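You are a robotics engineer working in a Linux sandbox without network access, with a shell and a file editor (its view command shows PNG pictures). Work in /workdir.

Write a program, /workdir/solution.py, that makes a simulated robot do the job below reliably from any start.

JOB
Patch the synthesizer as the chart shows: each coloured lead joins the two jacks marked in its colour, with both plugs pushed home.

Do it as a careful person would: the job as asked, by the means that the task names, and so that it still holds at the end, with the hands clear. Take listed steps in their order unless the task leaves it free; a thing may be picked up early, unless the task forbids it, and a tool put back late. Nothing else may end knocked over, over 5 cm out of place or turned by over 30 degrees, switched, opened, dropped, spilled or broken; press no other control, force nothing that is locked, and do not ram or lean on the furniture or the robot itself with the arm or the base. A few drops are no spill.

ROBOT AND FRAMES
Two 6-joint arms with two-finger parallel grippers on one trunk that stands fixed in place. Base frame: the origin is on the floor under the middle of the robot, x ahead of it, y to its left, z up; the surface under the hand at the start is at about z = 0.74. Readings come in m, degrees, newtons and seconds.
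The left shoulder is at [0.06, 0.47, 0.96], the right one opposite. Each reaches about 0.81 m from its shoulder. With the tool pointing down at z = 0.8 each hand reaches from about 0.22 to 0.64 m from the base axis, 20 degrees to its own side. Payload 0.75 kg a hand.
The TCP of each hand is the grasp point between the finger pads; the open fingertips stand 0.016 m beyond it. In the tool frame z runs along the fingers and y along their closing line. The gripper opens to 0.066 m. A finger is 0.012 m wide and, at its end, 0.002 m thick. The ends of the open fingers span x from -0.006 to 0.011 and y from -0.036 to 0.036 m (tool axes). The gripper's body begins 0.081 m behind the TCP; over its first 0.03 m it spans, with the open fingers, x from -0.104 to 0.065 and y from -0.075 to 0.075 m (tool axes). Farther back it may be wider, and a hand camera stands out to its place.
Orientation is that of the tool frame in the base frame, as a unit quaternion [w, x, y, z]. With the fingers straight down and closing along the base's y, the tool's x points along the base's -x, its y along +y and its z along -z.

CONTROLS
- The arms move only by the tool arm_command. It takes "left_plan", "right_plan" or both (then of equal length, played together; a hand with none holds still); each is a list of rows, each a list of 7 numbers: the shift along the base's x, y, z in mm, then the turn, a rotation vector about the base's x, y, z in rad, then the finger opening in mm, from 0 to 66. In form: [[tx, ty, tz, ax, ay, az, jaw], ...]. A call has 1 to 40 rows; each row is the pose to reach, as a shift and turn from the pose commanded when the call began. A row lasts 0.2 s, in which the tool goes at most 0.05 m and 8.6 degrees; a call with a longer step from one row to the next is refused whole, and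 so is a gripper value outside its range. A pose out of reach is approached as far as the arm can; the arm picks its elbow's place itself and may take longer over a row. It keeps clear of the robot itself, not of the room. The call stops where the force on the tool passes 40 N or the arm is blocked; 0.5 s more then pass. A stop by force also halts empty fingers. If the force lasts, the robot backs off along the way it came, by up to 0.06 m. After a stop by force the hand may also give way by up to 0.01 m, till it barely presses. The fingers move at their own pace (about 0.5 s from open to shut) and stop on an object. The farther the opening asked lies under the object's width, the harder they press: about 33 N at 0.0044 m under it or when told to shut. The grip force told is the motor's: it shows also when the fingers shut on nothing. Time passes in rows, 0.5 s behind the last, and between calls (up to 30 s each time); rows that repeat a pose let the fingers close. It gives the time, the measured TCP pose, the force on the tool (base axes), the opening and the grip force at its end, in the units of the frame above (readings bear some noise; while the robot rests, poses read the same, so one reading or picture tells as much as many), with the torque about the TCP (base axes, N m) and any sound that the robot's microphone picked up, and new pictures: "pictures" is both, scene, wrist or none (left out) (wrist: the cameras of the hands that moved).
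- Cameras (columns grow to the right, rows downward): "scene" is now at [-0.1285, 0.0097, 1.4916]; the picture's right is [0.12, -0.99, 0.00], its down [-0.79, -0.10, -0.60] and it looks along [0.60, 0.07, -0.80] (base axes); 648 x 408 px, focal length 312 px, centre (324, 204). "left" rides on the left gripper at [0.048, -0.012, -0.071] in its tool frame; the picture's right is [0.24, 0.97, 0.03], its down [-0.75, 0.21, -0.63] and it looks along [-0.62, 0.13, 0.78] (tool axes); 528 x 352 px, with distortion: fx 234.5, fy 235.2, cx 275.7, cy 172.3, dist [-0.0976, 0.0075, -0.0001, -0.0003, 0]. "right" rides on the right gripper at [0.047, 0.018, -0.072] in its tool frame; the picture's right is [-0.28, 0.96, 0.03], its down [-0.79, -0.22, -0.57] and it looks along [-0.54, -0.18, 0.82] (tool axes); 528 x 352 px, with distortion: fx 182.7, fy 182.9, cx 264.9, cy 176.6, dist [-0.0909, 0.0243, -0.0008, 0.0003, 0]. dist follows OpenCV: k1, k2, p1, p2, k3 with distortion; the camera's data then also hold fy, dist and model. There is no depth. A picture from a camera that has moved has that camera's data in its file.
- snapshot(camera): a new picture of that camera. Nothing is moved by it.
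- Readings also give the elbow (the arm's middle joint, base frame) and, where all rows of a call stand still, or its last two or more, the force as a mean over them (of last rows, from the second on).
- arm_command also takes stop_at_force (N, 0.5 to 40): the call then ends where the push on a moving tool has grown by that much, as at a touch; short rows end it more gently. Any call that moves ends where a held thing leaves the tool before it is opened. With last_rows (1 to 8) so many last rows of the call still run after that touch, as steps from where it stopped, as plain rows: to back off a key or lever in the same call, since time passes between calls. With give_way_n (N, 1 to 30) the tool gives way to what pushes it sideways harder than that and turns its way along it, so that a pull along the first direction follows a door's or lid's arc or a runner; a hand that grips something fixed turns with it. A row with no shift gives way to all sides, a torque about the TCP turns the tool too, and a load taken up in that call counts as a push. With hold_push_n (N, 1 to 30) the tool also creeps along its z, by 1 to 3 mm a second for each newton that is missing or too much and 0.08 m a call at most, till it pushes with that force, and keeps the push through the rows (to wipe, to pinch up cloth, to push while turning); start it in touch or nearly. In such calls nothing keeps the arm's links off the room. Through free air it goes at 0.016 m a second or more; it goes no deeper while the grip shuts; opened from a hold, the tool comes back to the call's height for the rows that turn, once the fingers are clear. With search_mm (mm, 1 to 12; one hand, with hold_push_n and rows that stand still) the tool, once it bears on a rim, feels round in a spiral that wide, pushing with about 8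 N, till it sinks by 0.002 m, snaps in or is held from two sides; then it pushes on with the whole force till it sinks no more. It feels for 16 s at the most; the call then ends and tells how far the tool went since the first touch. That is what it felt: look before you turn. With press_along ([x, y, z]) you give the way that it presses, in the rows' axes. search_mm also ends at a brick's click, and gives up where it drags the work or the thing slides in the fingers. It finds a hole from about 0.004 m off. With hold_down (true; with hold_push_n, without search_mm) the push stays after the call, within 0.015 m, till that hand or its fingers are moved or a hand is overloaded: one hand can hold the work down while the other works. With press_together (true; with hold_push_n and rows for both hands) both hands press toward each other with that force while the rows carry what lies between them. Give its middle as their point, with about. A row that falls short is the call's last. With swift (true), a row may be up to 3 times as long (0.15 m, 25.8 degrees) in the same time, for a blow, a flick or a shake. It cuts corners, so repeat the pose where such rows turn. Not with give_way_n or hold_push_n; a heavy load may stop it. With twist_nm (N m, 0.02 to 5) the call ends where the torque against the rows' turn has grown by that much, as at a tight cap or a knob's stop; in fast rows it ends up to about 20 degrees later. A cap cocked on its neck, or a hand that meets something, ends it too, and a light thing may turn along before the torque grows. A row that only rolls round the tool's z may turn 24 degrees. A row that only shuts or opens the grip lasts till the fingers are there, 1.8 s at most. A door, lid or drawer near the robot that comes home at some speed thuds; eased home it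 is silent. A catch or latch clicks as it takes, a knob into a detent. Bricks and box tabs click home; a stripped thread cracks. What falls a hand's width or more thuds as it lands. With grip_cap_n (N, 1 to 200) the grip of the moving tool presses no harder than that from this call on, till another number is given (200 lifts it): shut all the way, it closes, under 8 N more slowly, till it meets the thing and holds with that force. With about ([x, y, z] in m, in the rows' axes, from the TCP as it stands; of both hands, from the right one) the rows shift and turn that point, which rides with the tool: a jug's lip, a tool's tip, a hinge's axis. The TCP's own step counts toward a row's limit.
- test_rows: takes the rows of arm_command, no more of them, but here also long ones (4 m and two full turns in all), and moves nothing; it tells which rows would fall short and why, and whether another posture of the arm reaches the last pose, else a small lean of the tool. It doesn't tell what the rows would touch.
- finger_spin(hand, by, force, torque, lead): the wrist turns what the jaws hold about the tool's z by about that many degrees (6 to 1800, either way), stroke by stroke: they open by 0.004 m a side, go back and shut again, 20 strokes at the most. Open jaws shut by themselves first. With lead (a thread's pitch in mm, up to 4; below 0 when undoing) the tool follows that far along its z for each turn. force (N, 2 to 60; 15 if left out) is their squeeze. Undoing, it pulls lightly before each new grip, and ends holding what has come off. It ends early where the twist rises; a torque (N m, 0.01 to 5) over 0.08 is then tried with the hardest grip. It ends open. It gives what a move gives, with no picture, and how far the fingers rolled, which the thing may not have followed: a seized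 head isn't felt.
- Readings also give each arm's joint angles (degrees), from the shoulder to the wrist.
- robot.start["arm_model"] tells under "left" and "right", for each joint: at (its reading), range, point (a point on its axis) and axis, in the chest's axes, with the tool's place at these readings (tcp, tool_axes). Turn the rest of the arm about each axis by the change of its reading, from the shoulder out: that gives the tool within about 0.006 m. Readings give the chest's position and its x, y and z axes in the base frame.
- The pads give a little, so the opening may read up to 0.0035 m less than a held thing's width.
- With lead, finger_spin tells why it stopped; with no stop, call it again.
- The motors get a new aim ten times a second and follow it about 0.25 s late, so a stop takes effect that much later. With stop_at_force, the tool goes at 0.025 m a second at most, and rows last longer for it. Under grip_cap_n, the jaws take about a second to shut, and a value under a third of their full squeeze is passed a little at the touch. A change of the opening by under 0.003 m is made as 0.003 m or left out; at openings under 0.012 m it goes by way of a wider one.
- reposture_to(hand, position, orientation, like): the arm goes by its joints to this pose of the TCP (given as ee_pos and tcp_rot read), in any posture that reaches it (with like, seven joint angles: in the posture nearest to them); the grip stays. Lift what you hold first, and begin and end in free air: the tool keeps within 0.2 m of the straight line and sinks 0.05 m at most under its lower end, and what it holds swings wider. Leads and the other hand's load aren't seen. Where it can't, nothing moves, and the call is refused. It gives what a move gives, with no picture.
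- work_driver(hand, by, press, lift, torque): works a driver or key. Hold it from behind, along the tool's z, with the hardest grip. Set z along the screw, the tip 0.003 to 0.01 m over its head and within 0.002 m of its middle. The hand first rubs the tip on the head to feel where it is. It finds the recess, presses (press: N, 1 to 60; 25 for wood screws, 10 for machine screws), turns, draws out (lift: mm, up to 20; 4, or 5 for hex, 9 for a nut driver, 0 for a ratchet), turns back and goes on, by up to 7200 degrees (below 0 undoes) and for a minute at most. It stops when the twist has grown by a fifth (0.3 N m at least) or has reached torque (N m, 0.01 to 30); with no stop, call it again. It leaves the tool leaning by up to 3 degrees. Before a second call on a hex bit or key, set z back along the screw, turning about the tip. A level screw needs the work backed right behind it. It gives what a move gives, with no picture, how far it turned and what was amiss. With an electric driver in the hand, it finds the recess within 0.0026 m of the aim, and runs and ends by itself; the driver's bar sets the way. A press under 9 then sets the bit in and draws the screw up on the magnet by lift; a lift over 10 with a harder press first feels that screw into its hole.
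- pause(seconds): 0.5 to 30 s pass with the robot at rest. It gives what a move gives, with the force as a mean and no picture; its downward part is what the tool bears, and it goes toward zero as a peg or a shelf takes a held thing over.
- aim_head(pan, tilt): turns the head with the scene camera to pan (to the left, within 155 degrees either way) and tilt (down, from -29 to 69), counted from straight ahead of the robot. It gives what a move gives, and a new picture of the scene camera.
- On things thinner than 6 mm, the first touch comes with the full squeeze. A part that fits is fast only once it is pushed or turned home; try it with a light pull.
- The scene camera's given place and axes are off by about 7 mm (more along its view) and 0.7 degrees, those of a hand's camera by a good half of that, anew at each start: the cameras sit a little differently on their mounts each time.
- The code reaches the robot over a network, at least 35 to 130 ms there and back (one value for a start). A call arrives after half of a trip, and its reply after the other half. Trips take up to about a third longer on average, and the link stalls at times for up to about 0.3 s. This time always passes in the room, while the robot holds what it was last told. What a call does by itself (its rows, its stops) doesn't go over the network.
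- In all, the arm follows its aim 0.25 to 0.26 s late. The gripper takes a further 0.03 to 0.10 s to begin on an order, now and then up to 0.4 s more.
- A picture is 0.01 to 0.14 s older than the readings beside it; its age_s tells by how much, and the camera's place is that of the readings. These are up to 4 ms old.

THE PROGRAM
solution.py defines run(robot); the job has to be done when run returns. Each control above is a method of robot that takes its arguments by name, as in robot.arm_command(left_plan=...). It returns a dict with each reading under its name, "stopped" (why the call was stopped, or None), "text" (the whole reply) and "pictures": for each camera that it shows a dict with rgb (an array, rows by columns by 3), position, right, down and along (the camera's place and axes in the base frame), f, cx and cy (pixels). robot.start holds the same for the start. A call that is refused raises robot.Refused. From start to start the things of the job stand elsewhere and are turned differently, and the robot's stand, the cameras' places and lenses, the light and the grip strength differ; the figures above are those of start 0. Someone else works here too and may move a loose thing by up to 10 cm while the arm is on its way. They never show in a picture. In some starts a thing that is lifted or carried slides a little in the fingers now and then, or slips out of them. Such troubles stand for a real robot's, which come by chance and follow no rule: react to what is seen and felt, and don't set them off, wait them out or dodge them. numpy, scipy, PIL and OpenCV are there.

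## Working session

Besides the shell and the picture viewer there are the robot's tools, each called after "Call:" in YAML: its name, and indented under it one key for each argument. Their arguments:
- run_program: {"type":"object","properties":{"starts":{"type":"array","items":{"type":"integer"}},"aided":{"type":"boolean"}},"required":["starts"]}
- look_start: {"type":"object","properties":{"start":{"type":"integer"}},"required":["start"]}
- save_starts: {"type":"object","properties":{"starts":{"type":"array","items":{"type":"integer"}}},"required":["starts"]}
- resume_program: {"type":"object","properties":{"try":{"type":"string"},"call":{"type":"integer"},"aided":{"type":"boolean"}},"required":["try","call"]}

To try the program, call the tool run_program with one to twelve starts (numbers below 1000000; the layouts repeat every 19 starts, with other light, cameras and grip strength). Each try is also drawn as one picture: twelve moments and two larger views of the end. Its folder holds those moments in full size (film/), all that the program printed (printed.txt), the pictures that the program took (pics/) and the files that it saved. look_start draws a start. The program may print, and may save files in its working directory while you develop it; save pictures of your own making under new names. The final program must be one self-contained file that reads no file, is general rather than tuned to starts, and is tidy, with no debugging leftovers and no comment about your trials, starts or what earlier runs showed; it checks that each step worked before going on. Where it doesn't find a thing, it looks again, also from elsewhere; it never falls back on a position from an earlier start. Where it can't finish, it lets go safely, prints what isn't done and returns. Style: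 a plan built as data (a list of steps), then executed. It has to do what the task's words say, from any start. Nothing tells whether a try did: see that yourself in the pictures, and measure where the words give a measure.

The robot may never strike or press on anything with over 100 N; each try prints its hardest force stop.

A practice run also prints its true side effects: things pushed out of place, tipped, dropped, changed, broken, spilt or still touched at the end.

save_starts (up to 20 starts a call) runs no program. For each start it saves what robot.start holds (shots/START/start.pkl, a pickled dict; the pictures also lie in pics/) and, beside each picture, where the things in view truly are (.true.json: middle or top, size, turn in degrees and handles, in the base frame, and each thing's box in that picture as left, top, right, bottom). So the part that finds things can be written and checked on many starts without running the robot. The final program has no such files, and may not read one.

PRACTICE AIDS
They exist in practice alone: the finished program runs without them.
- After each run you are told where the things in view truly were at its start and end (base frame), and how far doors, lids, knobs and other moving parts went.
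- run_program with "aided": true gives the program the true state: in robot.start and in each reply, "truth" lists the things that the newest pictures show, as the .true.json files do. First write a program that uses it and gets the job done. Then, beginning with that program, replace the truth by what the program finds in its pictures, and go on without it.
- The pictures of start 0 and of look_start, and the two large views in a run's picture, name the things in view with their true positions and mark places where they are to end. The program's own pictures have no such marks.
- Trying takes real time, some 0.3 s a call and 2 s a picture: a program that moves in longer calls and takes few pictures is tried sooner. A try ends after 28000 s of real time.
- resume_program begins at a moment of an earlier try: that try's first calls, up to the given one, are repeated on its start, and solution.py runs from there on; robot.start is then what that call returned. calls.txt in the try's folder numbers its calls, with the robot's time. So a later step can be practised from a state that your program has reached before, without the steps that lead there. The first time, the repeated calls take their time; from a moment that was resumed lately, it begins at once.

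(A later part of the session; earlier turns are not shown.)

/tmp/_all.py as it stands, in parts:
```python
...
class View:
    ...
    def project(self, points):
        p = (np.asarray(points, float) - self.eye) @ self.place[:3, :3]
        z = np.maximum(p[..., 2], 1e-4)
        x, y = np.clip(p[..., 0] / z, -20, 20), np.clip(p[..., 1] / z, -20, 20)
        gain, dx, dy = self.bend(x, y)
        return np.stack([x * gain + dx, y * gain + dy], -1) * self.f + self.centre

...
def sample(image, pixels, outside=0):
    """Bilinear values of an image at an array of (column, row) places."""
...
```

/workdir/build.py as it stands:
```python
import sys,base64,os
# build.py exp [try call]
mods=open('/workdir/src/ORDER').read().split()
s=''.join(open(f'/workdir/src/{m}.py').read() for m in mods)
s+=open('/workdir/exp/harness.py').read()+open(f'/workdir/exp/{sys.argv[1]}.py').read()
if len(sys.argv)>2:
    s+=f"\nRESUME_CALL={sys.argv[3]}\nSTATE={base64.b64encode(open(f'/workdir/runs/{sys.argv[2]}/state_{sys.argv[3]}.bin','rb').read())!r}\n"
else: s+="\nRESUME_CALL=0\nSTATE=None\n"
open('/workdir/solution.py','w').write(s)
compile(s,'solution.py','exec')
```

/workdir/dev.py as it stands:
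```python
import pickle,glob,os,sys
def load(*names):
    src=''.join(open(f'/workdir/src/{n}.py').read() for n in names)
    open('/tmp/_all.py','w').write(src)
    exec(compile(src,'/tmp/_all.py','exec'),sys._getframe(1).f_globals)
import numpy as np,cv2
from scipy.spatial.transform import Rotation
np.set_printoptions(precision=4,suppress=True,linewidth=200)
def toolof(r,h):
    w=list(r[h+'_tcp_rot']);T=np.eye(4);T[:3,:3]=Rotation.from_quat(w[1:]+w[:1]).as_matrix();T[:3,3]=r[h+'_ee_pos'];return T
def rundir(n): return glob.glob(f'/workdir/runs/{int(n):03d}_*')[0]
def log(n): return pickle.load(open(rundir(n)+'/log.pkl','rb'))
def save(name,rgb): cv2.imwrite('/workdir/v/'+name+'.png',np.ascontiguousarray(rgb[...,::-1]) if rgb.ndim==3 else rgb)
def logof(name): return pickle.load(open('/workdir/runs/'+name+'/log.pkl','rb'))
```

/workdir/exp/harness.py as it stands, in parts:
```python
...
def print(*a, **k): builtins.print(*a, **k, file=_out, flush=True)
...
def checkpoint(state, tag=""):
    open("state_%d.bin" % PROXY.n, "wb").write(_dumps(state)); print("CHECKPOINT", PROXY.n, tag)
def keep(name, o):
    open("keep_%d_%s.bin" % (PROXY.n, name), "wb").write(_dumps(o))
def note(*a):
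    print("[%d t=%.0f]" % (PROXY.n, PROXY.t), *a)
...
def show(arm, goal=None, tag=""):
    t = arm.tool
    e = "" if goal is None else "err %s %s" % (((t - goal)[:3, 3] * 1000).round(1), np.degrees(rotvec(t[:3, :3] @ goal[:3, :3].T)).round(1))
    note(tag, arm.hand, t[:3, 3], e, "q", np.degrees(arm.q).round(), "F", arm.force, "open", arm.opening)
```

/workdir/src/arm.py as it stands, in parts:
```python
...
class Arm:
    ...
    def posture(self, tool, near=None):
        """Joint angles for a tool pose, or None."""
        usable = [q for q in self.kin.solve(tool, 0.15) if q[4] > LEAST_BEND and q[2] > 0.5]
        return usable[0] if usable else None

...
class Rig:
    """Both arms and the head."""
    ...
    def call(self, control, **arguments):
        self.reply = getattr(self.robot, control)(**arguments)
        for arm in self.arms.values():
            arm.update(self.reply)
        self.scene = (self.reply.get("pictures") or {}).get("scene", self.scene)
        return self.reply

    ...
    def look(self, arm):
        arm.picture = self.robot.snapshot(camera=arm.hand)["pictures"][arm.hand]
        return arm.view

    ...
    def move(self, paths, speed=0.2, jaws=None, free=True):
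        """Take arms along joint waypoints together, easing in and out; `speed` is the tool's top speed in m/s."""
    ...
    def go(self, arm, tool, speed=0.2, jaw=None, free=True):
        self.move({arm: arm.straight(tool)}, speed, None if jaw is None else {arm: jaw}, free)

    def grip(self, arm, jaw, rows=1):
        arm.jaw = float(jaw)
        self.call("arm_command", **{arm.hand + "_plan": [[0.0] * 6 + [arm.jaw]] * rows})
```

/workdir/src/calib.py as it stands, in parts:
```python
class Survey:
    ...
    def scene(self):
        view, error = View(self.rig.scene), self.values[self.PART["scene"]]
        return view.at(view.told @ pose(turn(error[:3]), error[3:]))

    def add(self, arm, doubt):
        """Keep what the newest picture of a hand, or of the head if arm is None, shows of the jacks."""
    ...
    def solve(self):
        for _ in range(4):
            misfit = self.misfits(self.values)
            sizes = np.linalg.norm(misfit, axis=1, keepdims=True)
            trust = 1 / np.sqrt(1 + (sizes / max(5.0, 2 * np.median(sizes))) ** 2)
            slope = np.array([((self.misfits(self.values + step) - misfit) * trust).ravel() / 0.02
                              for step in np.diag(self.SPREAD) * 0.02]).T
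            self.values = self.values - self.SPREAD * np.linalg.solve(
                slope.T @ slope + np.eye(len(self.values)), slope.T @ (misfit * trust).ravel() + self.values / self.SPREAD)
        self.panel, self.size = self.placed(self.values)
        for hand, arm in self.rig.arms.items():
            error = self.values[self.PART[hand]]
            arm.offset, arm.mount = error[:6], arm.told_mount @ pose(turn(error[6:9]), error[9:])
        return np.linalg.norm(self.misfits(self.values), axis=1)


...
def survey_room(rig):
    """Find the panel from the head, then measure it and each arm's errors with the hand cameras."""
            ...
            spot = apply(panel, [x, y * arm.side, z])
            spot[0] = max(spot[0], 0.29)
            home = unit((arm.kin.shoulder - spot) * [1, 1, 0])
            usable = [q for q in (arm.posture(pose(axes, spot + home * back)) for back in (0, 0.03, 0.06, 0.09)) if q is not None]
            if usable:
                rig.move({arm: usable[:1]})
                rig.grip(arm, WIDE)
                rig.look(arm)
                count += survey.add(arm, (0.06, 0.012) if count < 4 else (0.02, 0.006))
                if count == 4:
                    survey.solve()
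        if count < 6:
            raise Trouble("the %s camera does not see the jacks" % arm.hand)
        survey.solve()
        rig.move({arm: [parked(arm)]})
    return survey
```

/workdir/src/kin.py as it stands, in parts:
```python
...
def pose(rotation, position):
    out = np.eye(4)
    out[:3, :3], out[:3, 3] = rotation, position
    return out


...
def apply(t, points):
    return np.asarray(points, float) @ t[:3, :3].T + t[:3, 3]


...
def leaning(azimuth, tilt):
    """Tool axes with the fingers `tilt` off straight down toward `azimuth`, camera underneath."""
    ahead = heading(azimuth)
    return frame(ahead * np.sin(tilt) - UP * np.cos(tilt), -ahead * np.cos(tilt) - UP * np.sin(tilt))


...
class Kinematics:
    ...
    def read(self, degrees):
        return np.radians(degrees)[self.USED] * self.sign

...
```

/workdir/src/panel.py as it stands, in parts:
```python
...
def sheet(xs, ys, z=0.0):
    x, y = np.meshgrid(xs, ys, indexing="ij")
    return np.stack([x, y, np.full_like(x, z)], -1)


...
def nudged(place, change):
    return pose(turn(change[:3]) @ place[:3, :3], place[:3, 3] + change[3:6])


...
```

Call:
run_program:
  starts: [0]

```text
start 0: the program ran to its end; ended at 131 s after 95 calls; force stops 0; side effects: none; picture: runs/006_start0/film.png
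truly, at the start (base frame, m): red patch lead middle [0.455, -0.305, 0.743]; red plug middle [0.41, -0.213, 0.747], turned 5.0 degrees; red plug middle [0.47, -0.182, 0.747], turned 179.0 degrees; orange patch lead middle [0.455, 0.467, 0.743]; orange plug middle [0.398, 0.38, 0.747], turned -9.0 degrees; orange plug middle [0.447, 0.344, 0.747], turned 147.0 degrees; yellow patch lead middle [0.321, 0.441, 0.743]; yellow plug middle [0.33, 0.324, 0.747], turned -169.0 degrees; yellow plug middle [0.383, 0.348, 0.747], turned -158.0 degrees; green patch lead middle [0.613, 0.449, 0.743]; green plug middle [0.578, 0.348, 0.747], turned 162.0 degrees; green plug middle [0.593, 0.337, 0.747], turned 15.0 degrees; teal patch lead middle [0.677, 0.425, 0.743]; teal plug middle [0.637, 0.321, 0.747], turned 75.0 degrees; teal plug middle [0.688, 0.31, 0.747], turned 171.0 degrees; blue patch lead middle [0.501, -0.273, 0.745]
truly, at the end (base frame, m): red patch lead middle [0.455, -0.305, 0.743]; red plug middle [0.41, -0.213, 0.747], turned 5.0 degrees; red plug middle [0.47, -0.182, 0.747], turned 179.0 degrees; orange patch lead middle [0.455, 0.467, 0.743]; orange plug middle [0.398, 0.38, 0.747], turned -9.0 degrees; orange plug middle [0.447, 0.344, 0.747], turned 147.0 degrees; yellow patch lead middle [0.321, 0.441, 0.743]; yellow plug middle [0.33, 0.324, 0.747], turned -169.0 degrees; yellow plug middle [0.383, 0.348, 0.747], turned -158.0 degrees; green patch lead middle [0.613, 0.449, 0.743]; green plug middle [0.578, 0.348, 0.747], turned 162.0 degrees; green plug middle [0.593, 0.337, 0.747], turned 15.0 degrees; teal patch lead middle [0.677, 0.425, 0.743]; teal plug middle [0.637, 0.321, 0.747], turned 75.0 degrees; teal plug middle [0.688, 0.31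, 0.747], turned 171.0 degrees; blue patch lead middle [0.501, -0.273, 0.745]
```

```bash
cd /workdir; sed 's/  */ /g;s/\[ /[/g;s/ \]/]/g;s/ F .*//' runs/006_start0/out.txt; ls runs/006_start0; tail -3 runs/006_start0/calls.txt
```

```text
[3 t=5] left [0.4005 0.5483 1.1544] err [0.5 -1.7 4.4] [-0.1 -0.9 -0.2] q [15. -19. 96. -4. 73. 7.]
[3 t=5] right [0.4 -0.5499 1.1533] err [-0. 0.1 3.3] [0.2 -0.8 0.2] q [-15. -19. 97. 4. 73. -7.]
[5 t=10] left [0.4335 0.2902 0.9698] err [-1.2 -1.8 -3.2] [-0.3 0.5 0.1] q [-20. 6. 101. -12. 63. 49.]
[8 t=13] left [0.4175 0.1933 0.9254] err [1.5 0. 2.4] [0.2 -0.5 -0.] q [-38. 15. 96. 1. 58. -4.]
[11 t=17] left [0.3994 0.196 0.9143] err [3.3 1. 1.3] [0.5 -0.5 -0.8] q [-50. 15. 103. 29. 56. -84.]
[14 t=20] left [0.4556 0.16 0.9355] err [2.3 0.1 2.5] [0.4 -0.7 -0.1] q [-55. 19. 107. 73. 48. -109.]
[17 t=23] left [0.4595 0.0893 0.9263] err [2.3 -0. 3.3] [0.2 -0.7 -0.5] q [-51. 22. 99. 51. 28. -70.]
[20 t=28] left [0.4759 0.187 0.9128] err [0.1 -1.1 -0.2] [-0.4 0.1 0.1] q [-32. 21. 93. -9. 48. 23.]
[23 t=32] left [0.5001 0.2324 0.9375] err [0. -3.8 4.5] [-1.2 0.5 0.5] q [-12. 25. 91. -52. 64. 101.]
[26 t=35] left [0.5232 0.2792 0.9247] err [-1.1 -5.1 1.7] [-1.4 0.4 0.1] q [-16. 33. 69. -17. 81. 102.]
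[29 t=38] left [0.4605 0.2604 0.942] err [-1.5 0.8 -1.] [0. 0.4 0.3] q [-34. 30. 71. 14. 93. 45.]
[32 t=42] left [0.4179 0.215 0.9636] err [0.1 1.8 0.6] [0.5 -0. 0.2] q [-31. 34. 62. -11. 107. -27.]
[35 t=46] left [0.3757 0.3153 0.9033] err [-0.9 -1.8 0.3] [-0.4 0.2 0.4] q [-23. 1. 121. -6. 49. 30.]
[38 t=50] left [0.4018 0.5502 1.1508] err [1.8 0.2 0.8] [-0.3 -0.2 0.1] q [15. -18. 96. -4. 73. 7.]
[39 t=54] right [0.4015 -0.1055 0.9747] err [1.5 1. 1.7] [-0.1 -0.3 0.2] q [46. 19. 82. 2. 64. -10.]
[42 t=57] right [0.4004 -0.0086 0.9264] err [1.7 -2.6 3.4] [-0.1 -0.4 -0.] q [56. 41. 53. -6. 77. 31.]
[45 t=61] right [0.3817 -0.0055 0.9148] err [2.9 -1.3 1.8] [-0.7 -0.8 0.1] q [64. 49. 44. -26. 89. 95.]
[48 t=64] right [0.4438 0.0215 0.9391] err [2.6 1. 6.1] [-0.1 -1.5 0.5] q [67. 55. 42. -57. 79. 91.]
[51 t=67] right [0.4414 0.0653 0.9254] err [1.5 0.5 2.4] [-0.7 -1.5 0.5] q [65. 50. 49. -44. 59. 70.]
[54 t=70] right [0.4584 -0.01 0.913] err [-0.1 1.1 0.] [0.2 -0.4 -0.1] q [50. 41. 57. -4. 61. 12.]
[57 t=74] right [0.4741 -0.0603 0.936] err [-0. 2.4 3.] [0.9 0.5 -0.5] q [35. 29. 84. 49. 43. -75.]
[60 t=77] right [0.4861 -0.11 0.9239] err [-3.6 4.2 0.9] [1.1 1.2 -0.3] q [35. 41. 56. 16. 79. -72.]
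[63 t=81] right [0.4103 -0.1013 0.944] err [-1.5 -0.4 1.] [0.2 0.2 0.1] q [49. 52. 31. -7. 115. -23.]
[66 t=85] right [0.3596 -0.0736 0.9634] err [-1.2 0.1 0.4] [-0.2 0.2 0.1] q [45. 43. 46. 20. 107. 53.]
[69 t=89] right [0.3381 -0.1193 0.9029] err [-0.5 1.9 -0.1] [0.1 0.2 0.] q [52. 17. 99. -2. 54. 14.]
[72 t=94] right [0.3994 -0.5516 1.1556] err [-0.6 -1.6 5.6] [-0.6 -0.8 -0.] q [-15. -19. 96. 3. 73. -7.]
[72 t=94] [1.1 1.1 1.6 2.3 89. 1.7 2.1 2.8 1.6 1.4 1.6 1.2 0.9 0.5 0.4 1.1 1.3 0.7 1.9 1.2 1.8 1.6] [0.5086 0.09 0.7976] 1.0273588795519994 table 0.7380580883784609 plug z 0.7449927608154369 len 0.06677832717087996
[72 t=94] [0.6 0.1 0.2 1.4 2.8 0.] [0.1949 6.4491 5.7782 -2.2804 -0.9797 5.8334] [[-0.07, 0.02, 0.5, 0.69, 0.11, 0.04], [-0.01, 0.0, 0.08, -0.33, -0.27, 0.06]]
[72 t=94] [1.7 0.1 0. -1.8 -2.2 -0.5] [1.7935 1.3612 1.9567 -4.9436 -3.589 -1.8027] [[-0.06, 0.23, 0.04, 0.58, 0.01, -0.02], [-0.04, 0.47, 0.23, -0.5, 0.13, -0.0]]
CHECKPOINT 73 
[74 t=99] left [0.3805 0.3307 0.8583] err [0.5 0.7 0.2] [0.4 -0.1 -0.4] q [-35. 19. 109. 22. 69. 44.]
[75 t=101] left [0.3819 0.3317 0.8588] err [1.9 1.7 0.8] [0.7 -0.3 -0.7] q [-35. 19. 109. 23. 69. 44.]
[76 t=102] left [0.3817 0.3312 0.8586] err [1.7 1.2 0.5] [0.6 -0.3 -0.7] q [-35. 19. 109. 23. 68. 44.]
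[77 t=103] left [0.3803 0.3311 0.8578] err [0.3 1.1 -0.3] [0.2 0.1 0.] q [-35. 19. 109. 22. 69. 44.]
[79 t=105] left [0.5499 0.3522 0.8592] err [-0.1 2.2 1.1] [0.4 0.2 -0.3] q [-23. 43. 67. 24. 82. 62.]
[80 t=106] left [0.5504 0.3501 0.8587] err [0.4 0.1 0.6] [0.1 -0.1 -0.2] q [-23. 43. 66. 23. 81. 62.]
[81 t=108] left [0.5508 0.3498 0.8581] err [0.8 -0.2 0.] [0. -0.2 0.2] q [-23. 43. 66. 23. 81. 61.]
[82 t=109] left [0.5505 0.3502 0.8583] err [0.5 0.2 0.2] [0.1 -0.1 -0.2] q [-23. 43. 67. 23. 81. 62.]
[85 t=117] right [0.3591 -0.1813 0.8565] err [-0.9 -1.3 -1.6] [-0.4 0.5 -0.1] q [51. 33. 84. -15. 83. -34.]
[86 t=118] right [0.3611 -0.1809 0.8584] err [1.1 -0.9 0.3] [-0.3 -0.2 0.1] q [51. 33. 84. -16. 83. -34.]
[87 t=120] right [0.3616 -0.1808 0.8583] err [1.6 -0.8 0.3] [-0.3 -0.3 0.1] q [51. 33. 84. -16. 83. -34.]
[88 t=121] right [0.3604 -0.1827 0.8573] err [0.4 -2.7 -0.8] [-0.6 -0.1 0.1] q [51. 33. 85. -16. 83. -34.]
[90 t=123] right [0.4501 -0.2208 0.8571] err [0.1 -0.8 -1.] [-0.3 0.1 0.2] q [41. 40. 73. -19. 85. -45.]
[91 t=124] right [0.4515 -0.2202 0.8592] err [1.5 -0.2 1.1] [0.2 -0.6 0.] q [41. 39. 73. -19. 84. -45.]
[92 t=125] right [0.4502 -0.2209 0.8587] err [0.2 -0.9 0.7] [-0.1 -0.2 -0.2] q [41. 39. 73. -19. 85. -45.]
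[93 t=126] right [0.4512 -0.22 0.8591] err [1.2 0. 1.1] [-0. -0.2 -0.1] q [41. 39. 73. -19. 85. -45.]
calls.txt
film
film.png
keep_73_scene.bin
keep_78_left.bin
keep_83_left.bin
keep_89_right.bin
keep_94_right.bin
log.pkl
out.txt
pics
printed.txt
solution.py
state_73.bin
93 126.3 s arm_command
94 126.4 s snapshot
95 130.7 s arm_command
```

```bash
cd /workdir && cat >> dev.py <<'E'
import zlib,io
def loadall():
    src=''.join(open(f'/workdir/src/{n}.py').read() for n in open('/workdir/src/ORDER').read().split())
    p=f'/tmp/_all{os.getpid()%4}.py';open(p,'w').write(src)
    exec(compile(src,p,'exec'),sys._getframe(1).f_globals)
def kept(path):
    g=sys.modules['__main__'].__dict__
    class U(pickle.Unpickler):
        def persistent_load(self,p): return None if p=='robot' else g[p]
    if not path.startswith('/'): path='/workdir/runs/'+path
    return U(io.BytesIO(zlib.decompress(open(path,'rb').read()))).load()
rad=np.radians
E
cat > t.py <<'E'
from dev import *; loadall()
rig,sv=kept('006_start0/state_73.bin')
outs=[]
for f,x,y in (('78_left',.36,.34),('89_right',.34,-.2)):
    v=kept(f'006_start0/keep_{f}.bin')
    im=sample(v.rgb,v.project(sheet(x+np.arange(50,-50,-.2)/1000,y+np.arange(60,-60,-.2)/1000,.747)))
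    im[::50,::4]=(0,0,255);im[::4,::50]=(0,0,255);outs.append(im)
save('a',np.hstack(outs))
E
python3 t.py
```

```text
(no output)
```

View /workdir/v/a.png

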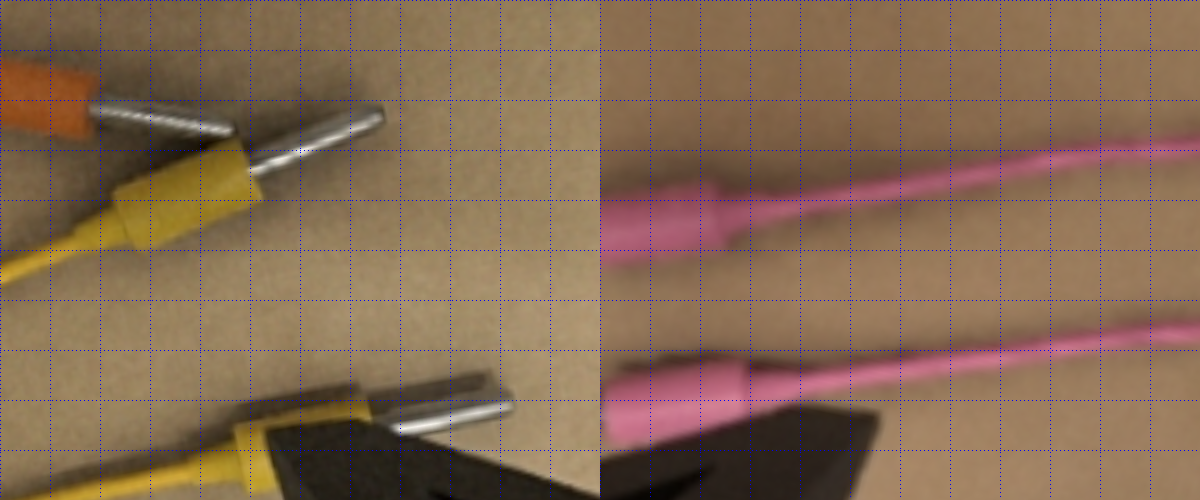

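```bash
cd /workdir && cat > exp/e5.py <<'E'
def main(robot,state):
    rig,sv=state
    L,R=rig.arms["left"],rig.arms["right"]
    def pics(tag):
        keep(tag+"L",rig.look(L));keep(tag+"R",rig.look(R))
    ax=leaning(rad(102),rad(-33))
    G=pose(ax,np.array([.3212,.3392,sv.table+.007])-ax@[0.001,0,.0125])
    up=lambda T,d:nudged(T,np.r_[0,0,0,0,0,d])
    rig.move({L:[L.posture(up(G,.06))],R:[R.posture(pose(leaning(rad(85),rad(60)),[.30,.14,.88]))]},jaws={L:34})
    rig.go(L,up(G,.02));rig.go(L,up(G,.02));show(L,up(G,.02));pics("a")
    for d in (.005,0,-.004,-.008):
        rig.go(L,up(G,d),.04,free=False);show(L,G)
    pics("b")
    rig.grip(L,0);show(L,G);pics("c")
    rig.go(L,up(G,.08),.08);show(L);pics("d")
    rig.go(L,up(G,.22),.1);show(L);pics("e")
    T=pose(leaning(rad(-30),rad(57)),[.38,.14,1.12])
    rig.move({L:[L.posture(up(G,.36))],R:[R.posture(pose(leaning(rad(85),rad(55)),[.36,-.08,.99]))]},.12);show(L);pics("f")
    rig.move({L:[L.posture(T)]},.12);show(L);pics("g")
    for i in range(6):
        rig.call("pause",seconds=.5);keep("h",rig.look(R))
    robot.snapshot(camera="scene")
    checkpoint((rig,sv))
E
python3 build.py e5 006_start0 73
cat > km.py <<'E'
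from dev import *; loadall()
# km.py run cols scale pattern...   montage of kept views, turned upright when they look level
run,cols,s=sys.argv[1],int(sys.argv[2]),float(sys.argv[3])
d=rundir(run) if run.isdigit() else '/workdir/runs/'+run
fs=[f for p in sys.argv[4:] for f in sorted(glob.glob(d+f'/keep_{p}.bin'),key=lambda f:int(f.split('keep_')[1].split('_')[0]))]
ims=[]
for f in fs:
    v=kept(f);im=v.rgb
    if im.shape[0]!=352: im=im[20:372,60:588]
    else: im=im[::-1,::-1]
    im=cv2.resize(im,None,fx=s,fy=s,interpolation=cv2.INTER_CUBIC if s>1 else cv2.INTER_AREA)
    cv2.putText(im,f.split('keep_')[1][:-4],(5,15),0,0.5,(255,255,0),1);ims.append(im)
while len(ims)%cols: ims.append(ims[0]*0)
save('a',np.vstack([np.hstack(ims[i:i+cols]) for i in range(0,len(ims),cols)]))
E
cat > o.sh <<'E'
#!/bin/bash
d=$(ls -d /workdir/runs/${1:-}* | tail -1); echo $d; sed 's/  */ /g;s/\[ /[/g;s/ \]/]/g' $d/out.txt
E
chmod +x o.sh
```

```text
(no output)
```

Call:
resume_program:
  try: "006_start0"
  call: 73

```text
start 0: the program ran to its end; ended at 132 s after 39 calls; force stops 1, the hardest at 52 N; side effects: patch yellow a is still touched; picture: runs/007_start0/film.png
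truly, at the start (base frame, m): red patch lead middle [0.455, -0.305, 0.743]; red plug middle [0.41, -0.213, 0.747], turned 5.0 degrees; red plug middle [0.47, -0.182, 0.747], turned 179.0 degrees; orange patch lead middle [0.455, 0.467, 0.743]; orange plug middle [0.398, 0.38, 0.747], turned -9.0 degrees; orange plug middle [0.447, 0.344, 0.747], turned 147.0 degrees; yellow patch lead middle [0.321, 0.441, 0.743]; yellow plug middle [0.33, 0.324, 0.747], turned -169.0 degrees; yellow plug middle [0.383, 0.348, 0.747], turned -158.0 degrees; green patch lead middle [0.613, 0.449, 0.743]; green plug middle [0.578, 0.348, 0.747], turned 162.0 degrees; green plug middle [0.593, 0.337, 0.747], turned 15.0 degrees; teal patch lead middle [0.677, 0.425, 0.743]; teal plug middle [0.637, 0.321, 0.747], turned 75.0 degrees; teal plug middle [0.688, 0.31, 0.747], turned 171.0 degrees; blue patch lead middle [0.501, -0.273, 0.745]
truly, at the end (base frame, m): red patch lead middle [0.455, -0.305, 0.743]; red plug middle [0.41, -0.213, 0.747], turned 5.0 degrees; red plug middle [0.47, -0.182, 0.747], turned 179.0 degrees; orange patch lead middle [0.455, 0.466, 0.743]; orange plug middle [0.398, 0.38, 0.747], turned 18.0 degrees; orange plug middle [0.447, 0.344, 0.747], turned 102.0 degrees; yellow patch lead middle [0.419, 0.126, 1.025]; yellow plug middle [0.388, 0.125, 1.108], turned 138.0 degrees; yellow plug middle [0.428, 0.114, 0.835], turned 8.0 degrees; green patch lead middle [0.613, 0.449, 0.743]; green plug middle [0.578, 0.348, 0.747], turned 162.0 degrees; green plug middle [0.593, 0.337, 0.747], turned 15.0 degrees; teal patch lead middle [0.677, 0.425, 0.743]; teal plug middle [0.637, 0.321, 0.747], turned 75.0 degrees; teal plug middle [0.688, 0.31, 0.747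], turned 171.0 degrees; blue patch lead middle [0.501, -0.273, 0.745]
```

```bash
cd /workdir; ./o.sh; python3 km.py 7 4 0.9 '*[a-g]L' '*[c-g]R' '*[24]_h' '*[68]_h'
```

```text
/workdir/runs/007_start0
[76 t=103] left [0.3202 0.3462 0.7766] err [0.6 -0.4 1.7] [-0.1 -0.5 -0.2] q [-4. 17. 145. -78. 32. -32.] F [2.4 1.9 -3.3] open 0.0339
[79 t=105] left [0.3171 0.3467 0.7598] err [-2.5 -0. 4.8] [-0. 0.1 -0.3] q [-4. 21. 145. -83. 32. -26.] F [-3.1 -0.4 4.6] open 0.0339
[80 t=106] left [0.3174 0.3463 0.7541] err [-2.2 -0.4 -0.9] [-0.1 0.1 -0.3] q [-4. 23. 145. -86. 32. -24.] F [-3. 1.2 4.8] open 0.0339
[81 t=108] left [0.3182 0.3463 0.7536] err [-1.4 -0.3 -1.4] [-0.3 -0.4 -0.6] q [-4. 23. 145. -86. 32. -22.] F [-7.4 4.9 16.8] open 0.0346
[82 t=109] left [0.3187 0.3464 0.7533] err [-0.9 -0.2 -1.7] [-0.7 -0.5 -0.5] q [-4. 23. 145. -87. 32. -22.] F [-14.6 8.7 30.6] open 0.0349
[85 t=110] >> ['stopped in row 1 (left hand): the force on the tool passed its limit at 52 N (the readings are from after the stop); the commanded pose is now the measured one']
[85 t=110] left [0.3143 0.3451 0.7538] err [-5.3 -1.6 -1.2] [-1.4 0.2 -1.2] q [-3. 23. 145. -86. 33. -22.] F [-4.4 4.4 6.9] open 0.0304
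[88 t=112] left [0.3192 0.3463 0.8425] q [-3. 2. 145. -59. 39. -56.] F [-0.8 0.3 -6.9] open 0.0122
[91 t=115] left [0.3226 0.3441 0.9844] q [-4. -19. 131. -38. 62. -89.] F [0.4 0.8 -4.6] open 0.0122
[94 t=118] left [0.3202 0.3416 1.1221] q [-4. -23. 108. -33. 85. -106.] F [0.3 0.2 -5.2] open 0.0122
[97 t=124] left [0.3771 0.1363 1.1251] q [-55. -10. 106. 35. 37. -43.] F [-2.5 4.2 -2.5] open 0.0122
CHECKPOINT 112 
```

View /workdir/v/a.png

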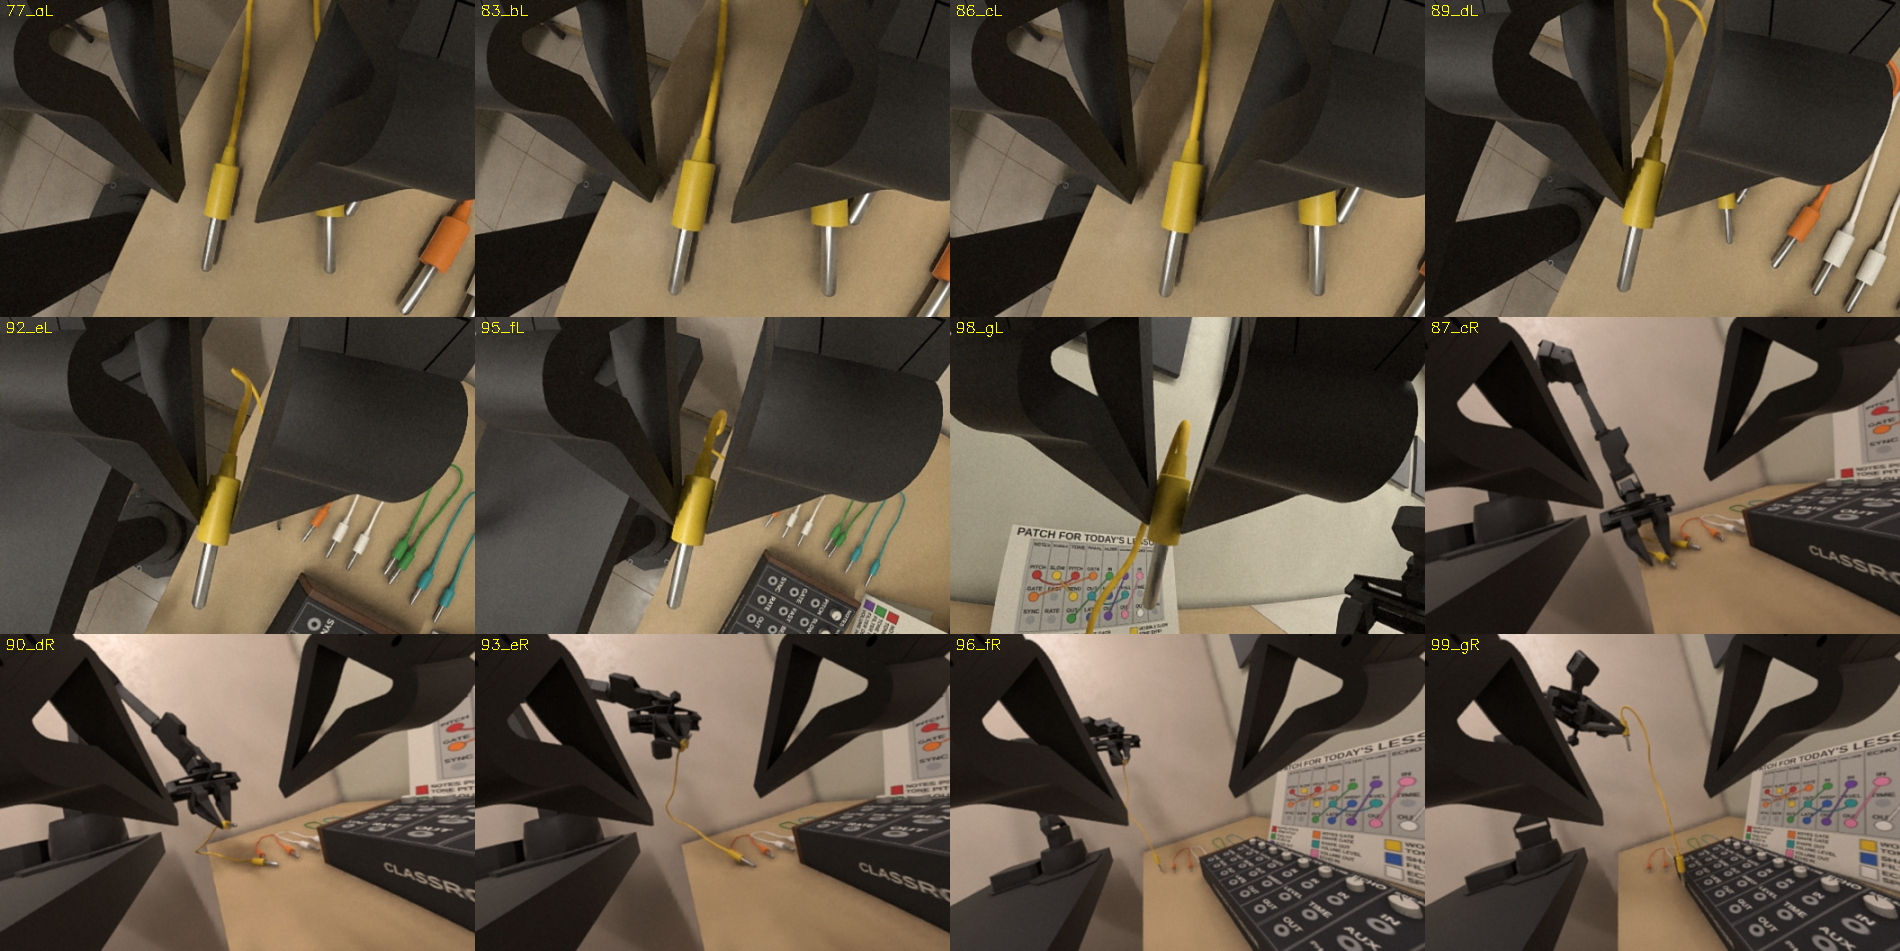

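```bash
cd /workdir && cat > t.py <<'E'
from dev import *; loadall()
fs=['99_gR']+[f'{n}_h' for n in range(101,112,2)]
ims=[]
for f in fs:
    v=kept(f'007_start0/keep_{f}.bin');im=v.rgb[::-1,::-1][20:320,150:310]
    ims.append(cv2.resize(im,None,fx=2,fy=2,interpolation=cv2.INTER_CUBIC))
    r=v.rgb.astype(float);m=((r[...,1]-r[...,2])/(r.sum(2)+30)>.23).astype(np.uint8);m=cv2.erode(m,np.ones((5,5)));print(np.argwhere(m).mean(0))
f=sorted(glob.glob(rundir(7)+'/pics/*scene.png'))[-1]
sc=cv2.imread(f)[...,::-1][20:220,200:400]
save('a',np.hstack(ims[:4]+[cv2.resize(sc,None,fx=3,fy=3,interpolation=cv2.INTER_CUBIC)]))
E
python3 t.py
```

```text
[111.2083  87.1458]
[113.      70.7073]
[111.9778  80.8889]
[110.2041  93.7551]
[109.25    99.6042]
[109.2857 102.6122]
[109.875   90.8542]
```

View /workdir/v/a.png

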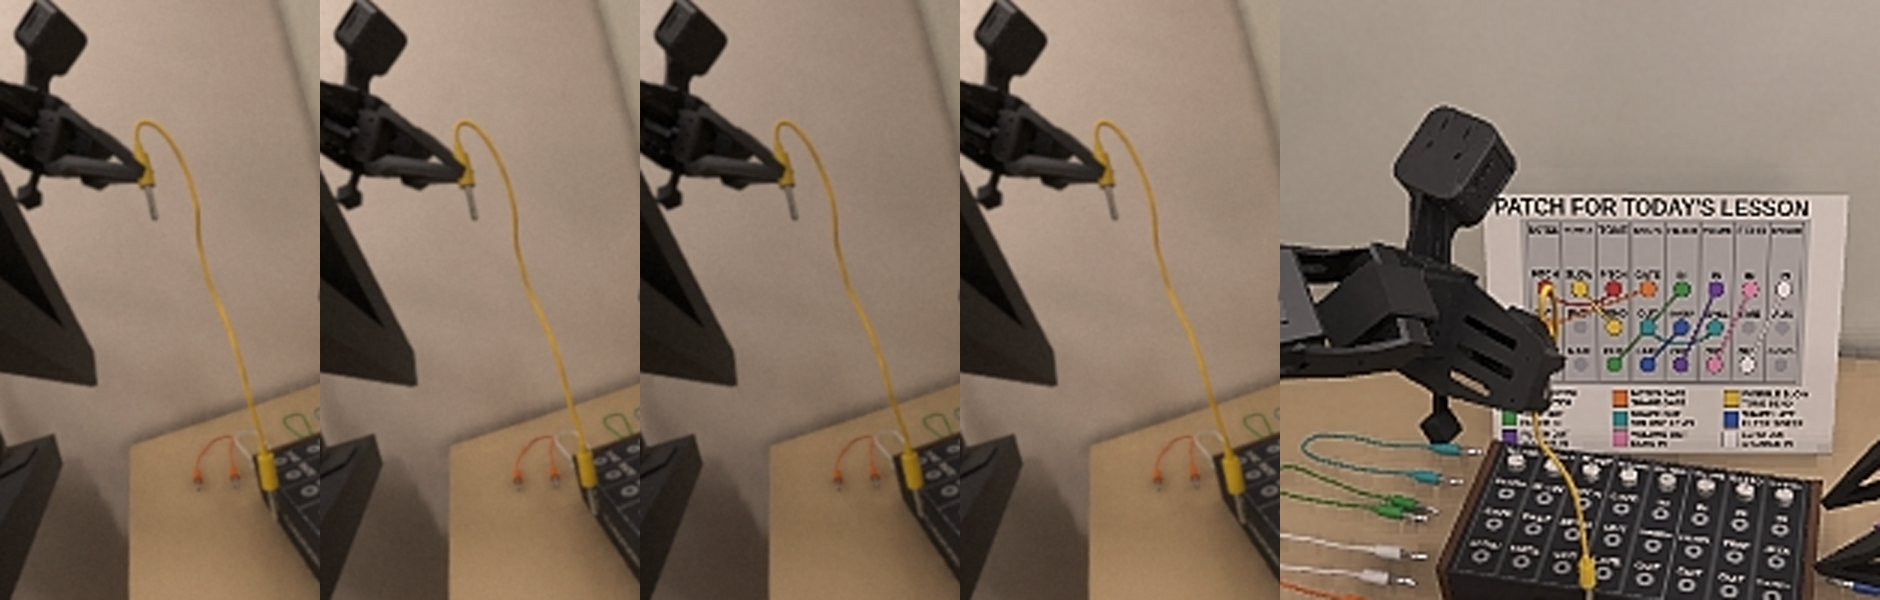

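```bash
cd /workdir && python3 - <<'E'
s=open('src/calib.py').read()
s=s.replace('''                count += survey.add(arm, (0.06, 0.012) if count < 4 else (0.02, 0.006))
                if count == 4:
                    survey.solve()
''','''                count += survey.add(arm, np.array([0.06, 0.014]) / np.sqrt(1 + 2 * count))
                survey.solve()
''').replace('''% arm.hand)
        survey.solve()
''','''% arm.hand)
''').replace("trust = 1 / np.sqrt(1 + (sizes / max(5.0, 2 * np.median(sizes))) ** 2)","trust = 1 / (1 + (sizes / tolerance) ** 2)").replace("for _ in range(4):\n            misfit","for tolerance in (100, 15, 6, 6):\n            misfit")
open('src/calib.py','w').write(s)
E
cat > exp/e6.py <<'E'
def main(robot,state):
    rig=Rig(robot)
    sv=survey_room(rig)
    note(sv.solve().round(1),sv.panel[:3,3],sv.size,"plug z",sv.table+.00675*sv.size,'len',.065*sv.size)
    rig.call("aim_head",pan=5,tilt=48)
    keep("scene",sv.scene)
    A=list(rig.arms.values())
    for x,t in ((.56,12),(.43,0),(.28,0)):
        rig.move({a:[a.posture(pose(leaning(0,rad(t)),[x,sv.panel[1,3]*.5+.33*a.side,sv.table+.18]))] for a in A})
        rig.call("pause",seconds=.5)
        for a in A: keep("scan"+a.hand,rig.look(a))
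    for a in A:
        other=a.q
        rig.move({a:[a.posture(pose(leaning(0,0),[.28,.06*a.side,sv.table+.18]))]})
        keep("scan"+a.hand,rig.look(a))
        rig.move({a:[a.posture(pose(leaning(-.1*a.side,rad(80)),apply(sv.panel,[-.04,.06*a.side,.2])))]})
        keep("chart"+a.hand,rig.look(a))
        rig.move({a:[other]})
    for a in rig.arms.values(): a.picture={**a.picture,'rgb':a.picture['rgb']*0}
    rig.scene={**rig.scene,'rgb':rig.scene['rgb']*0}
    checkpoint((rig,sv))
E
python3 build.py e6
```

```text
(no output)
```

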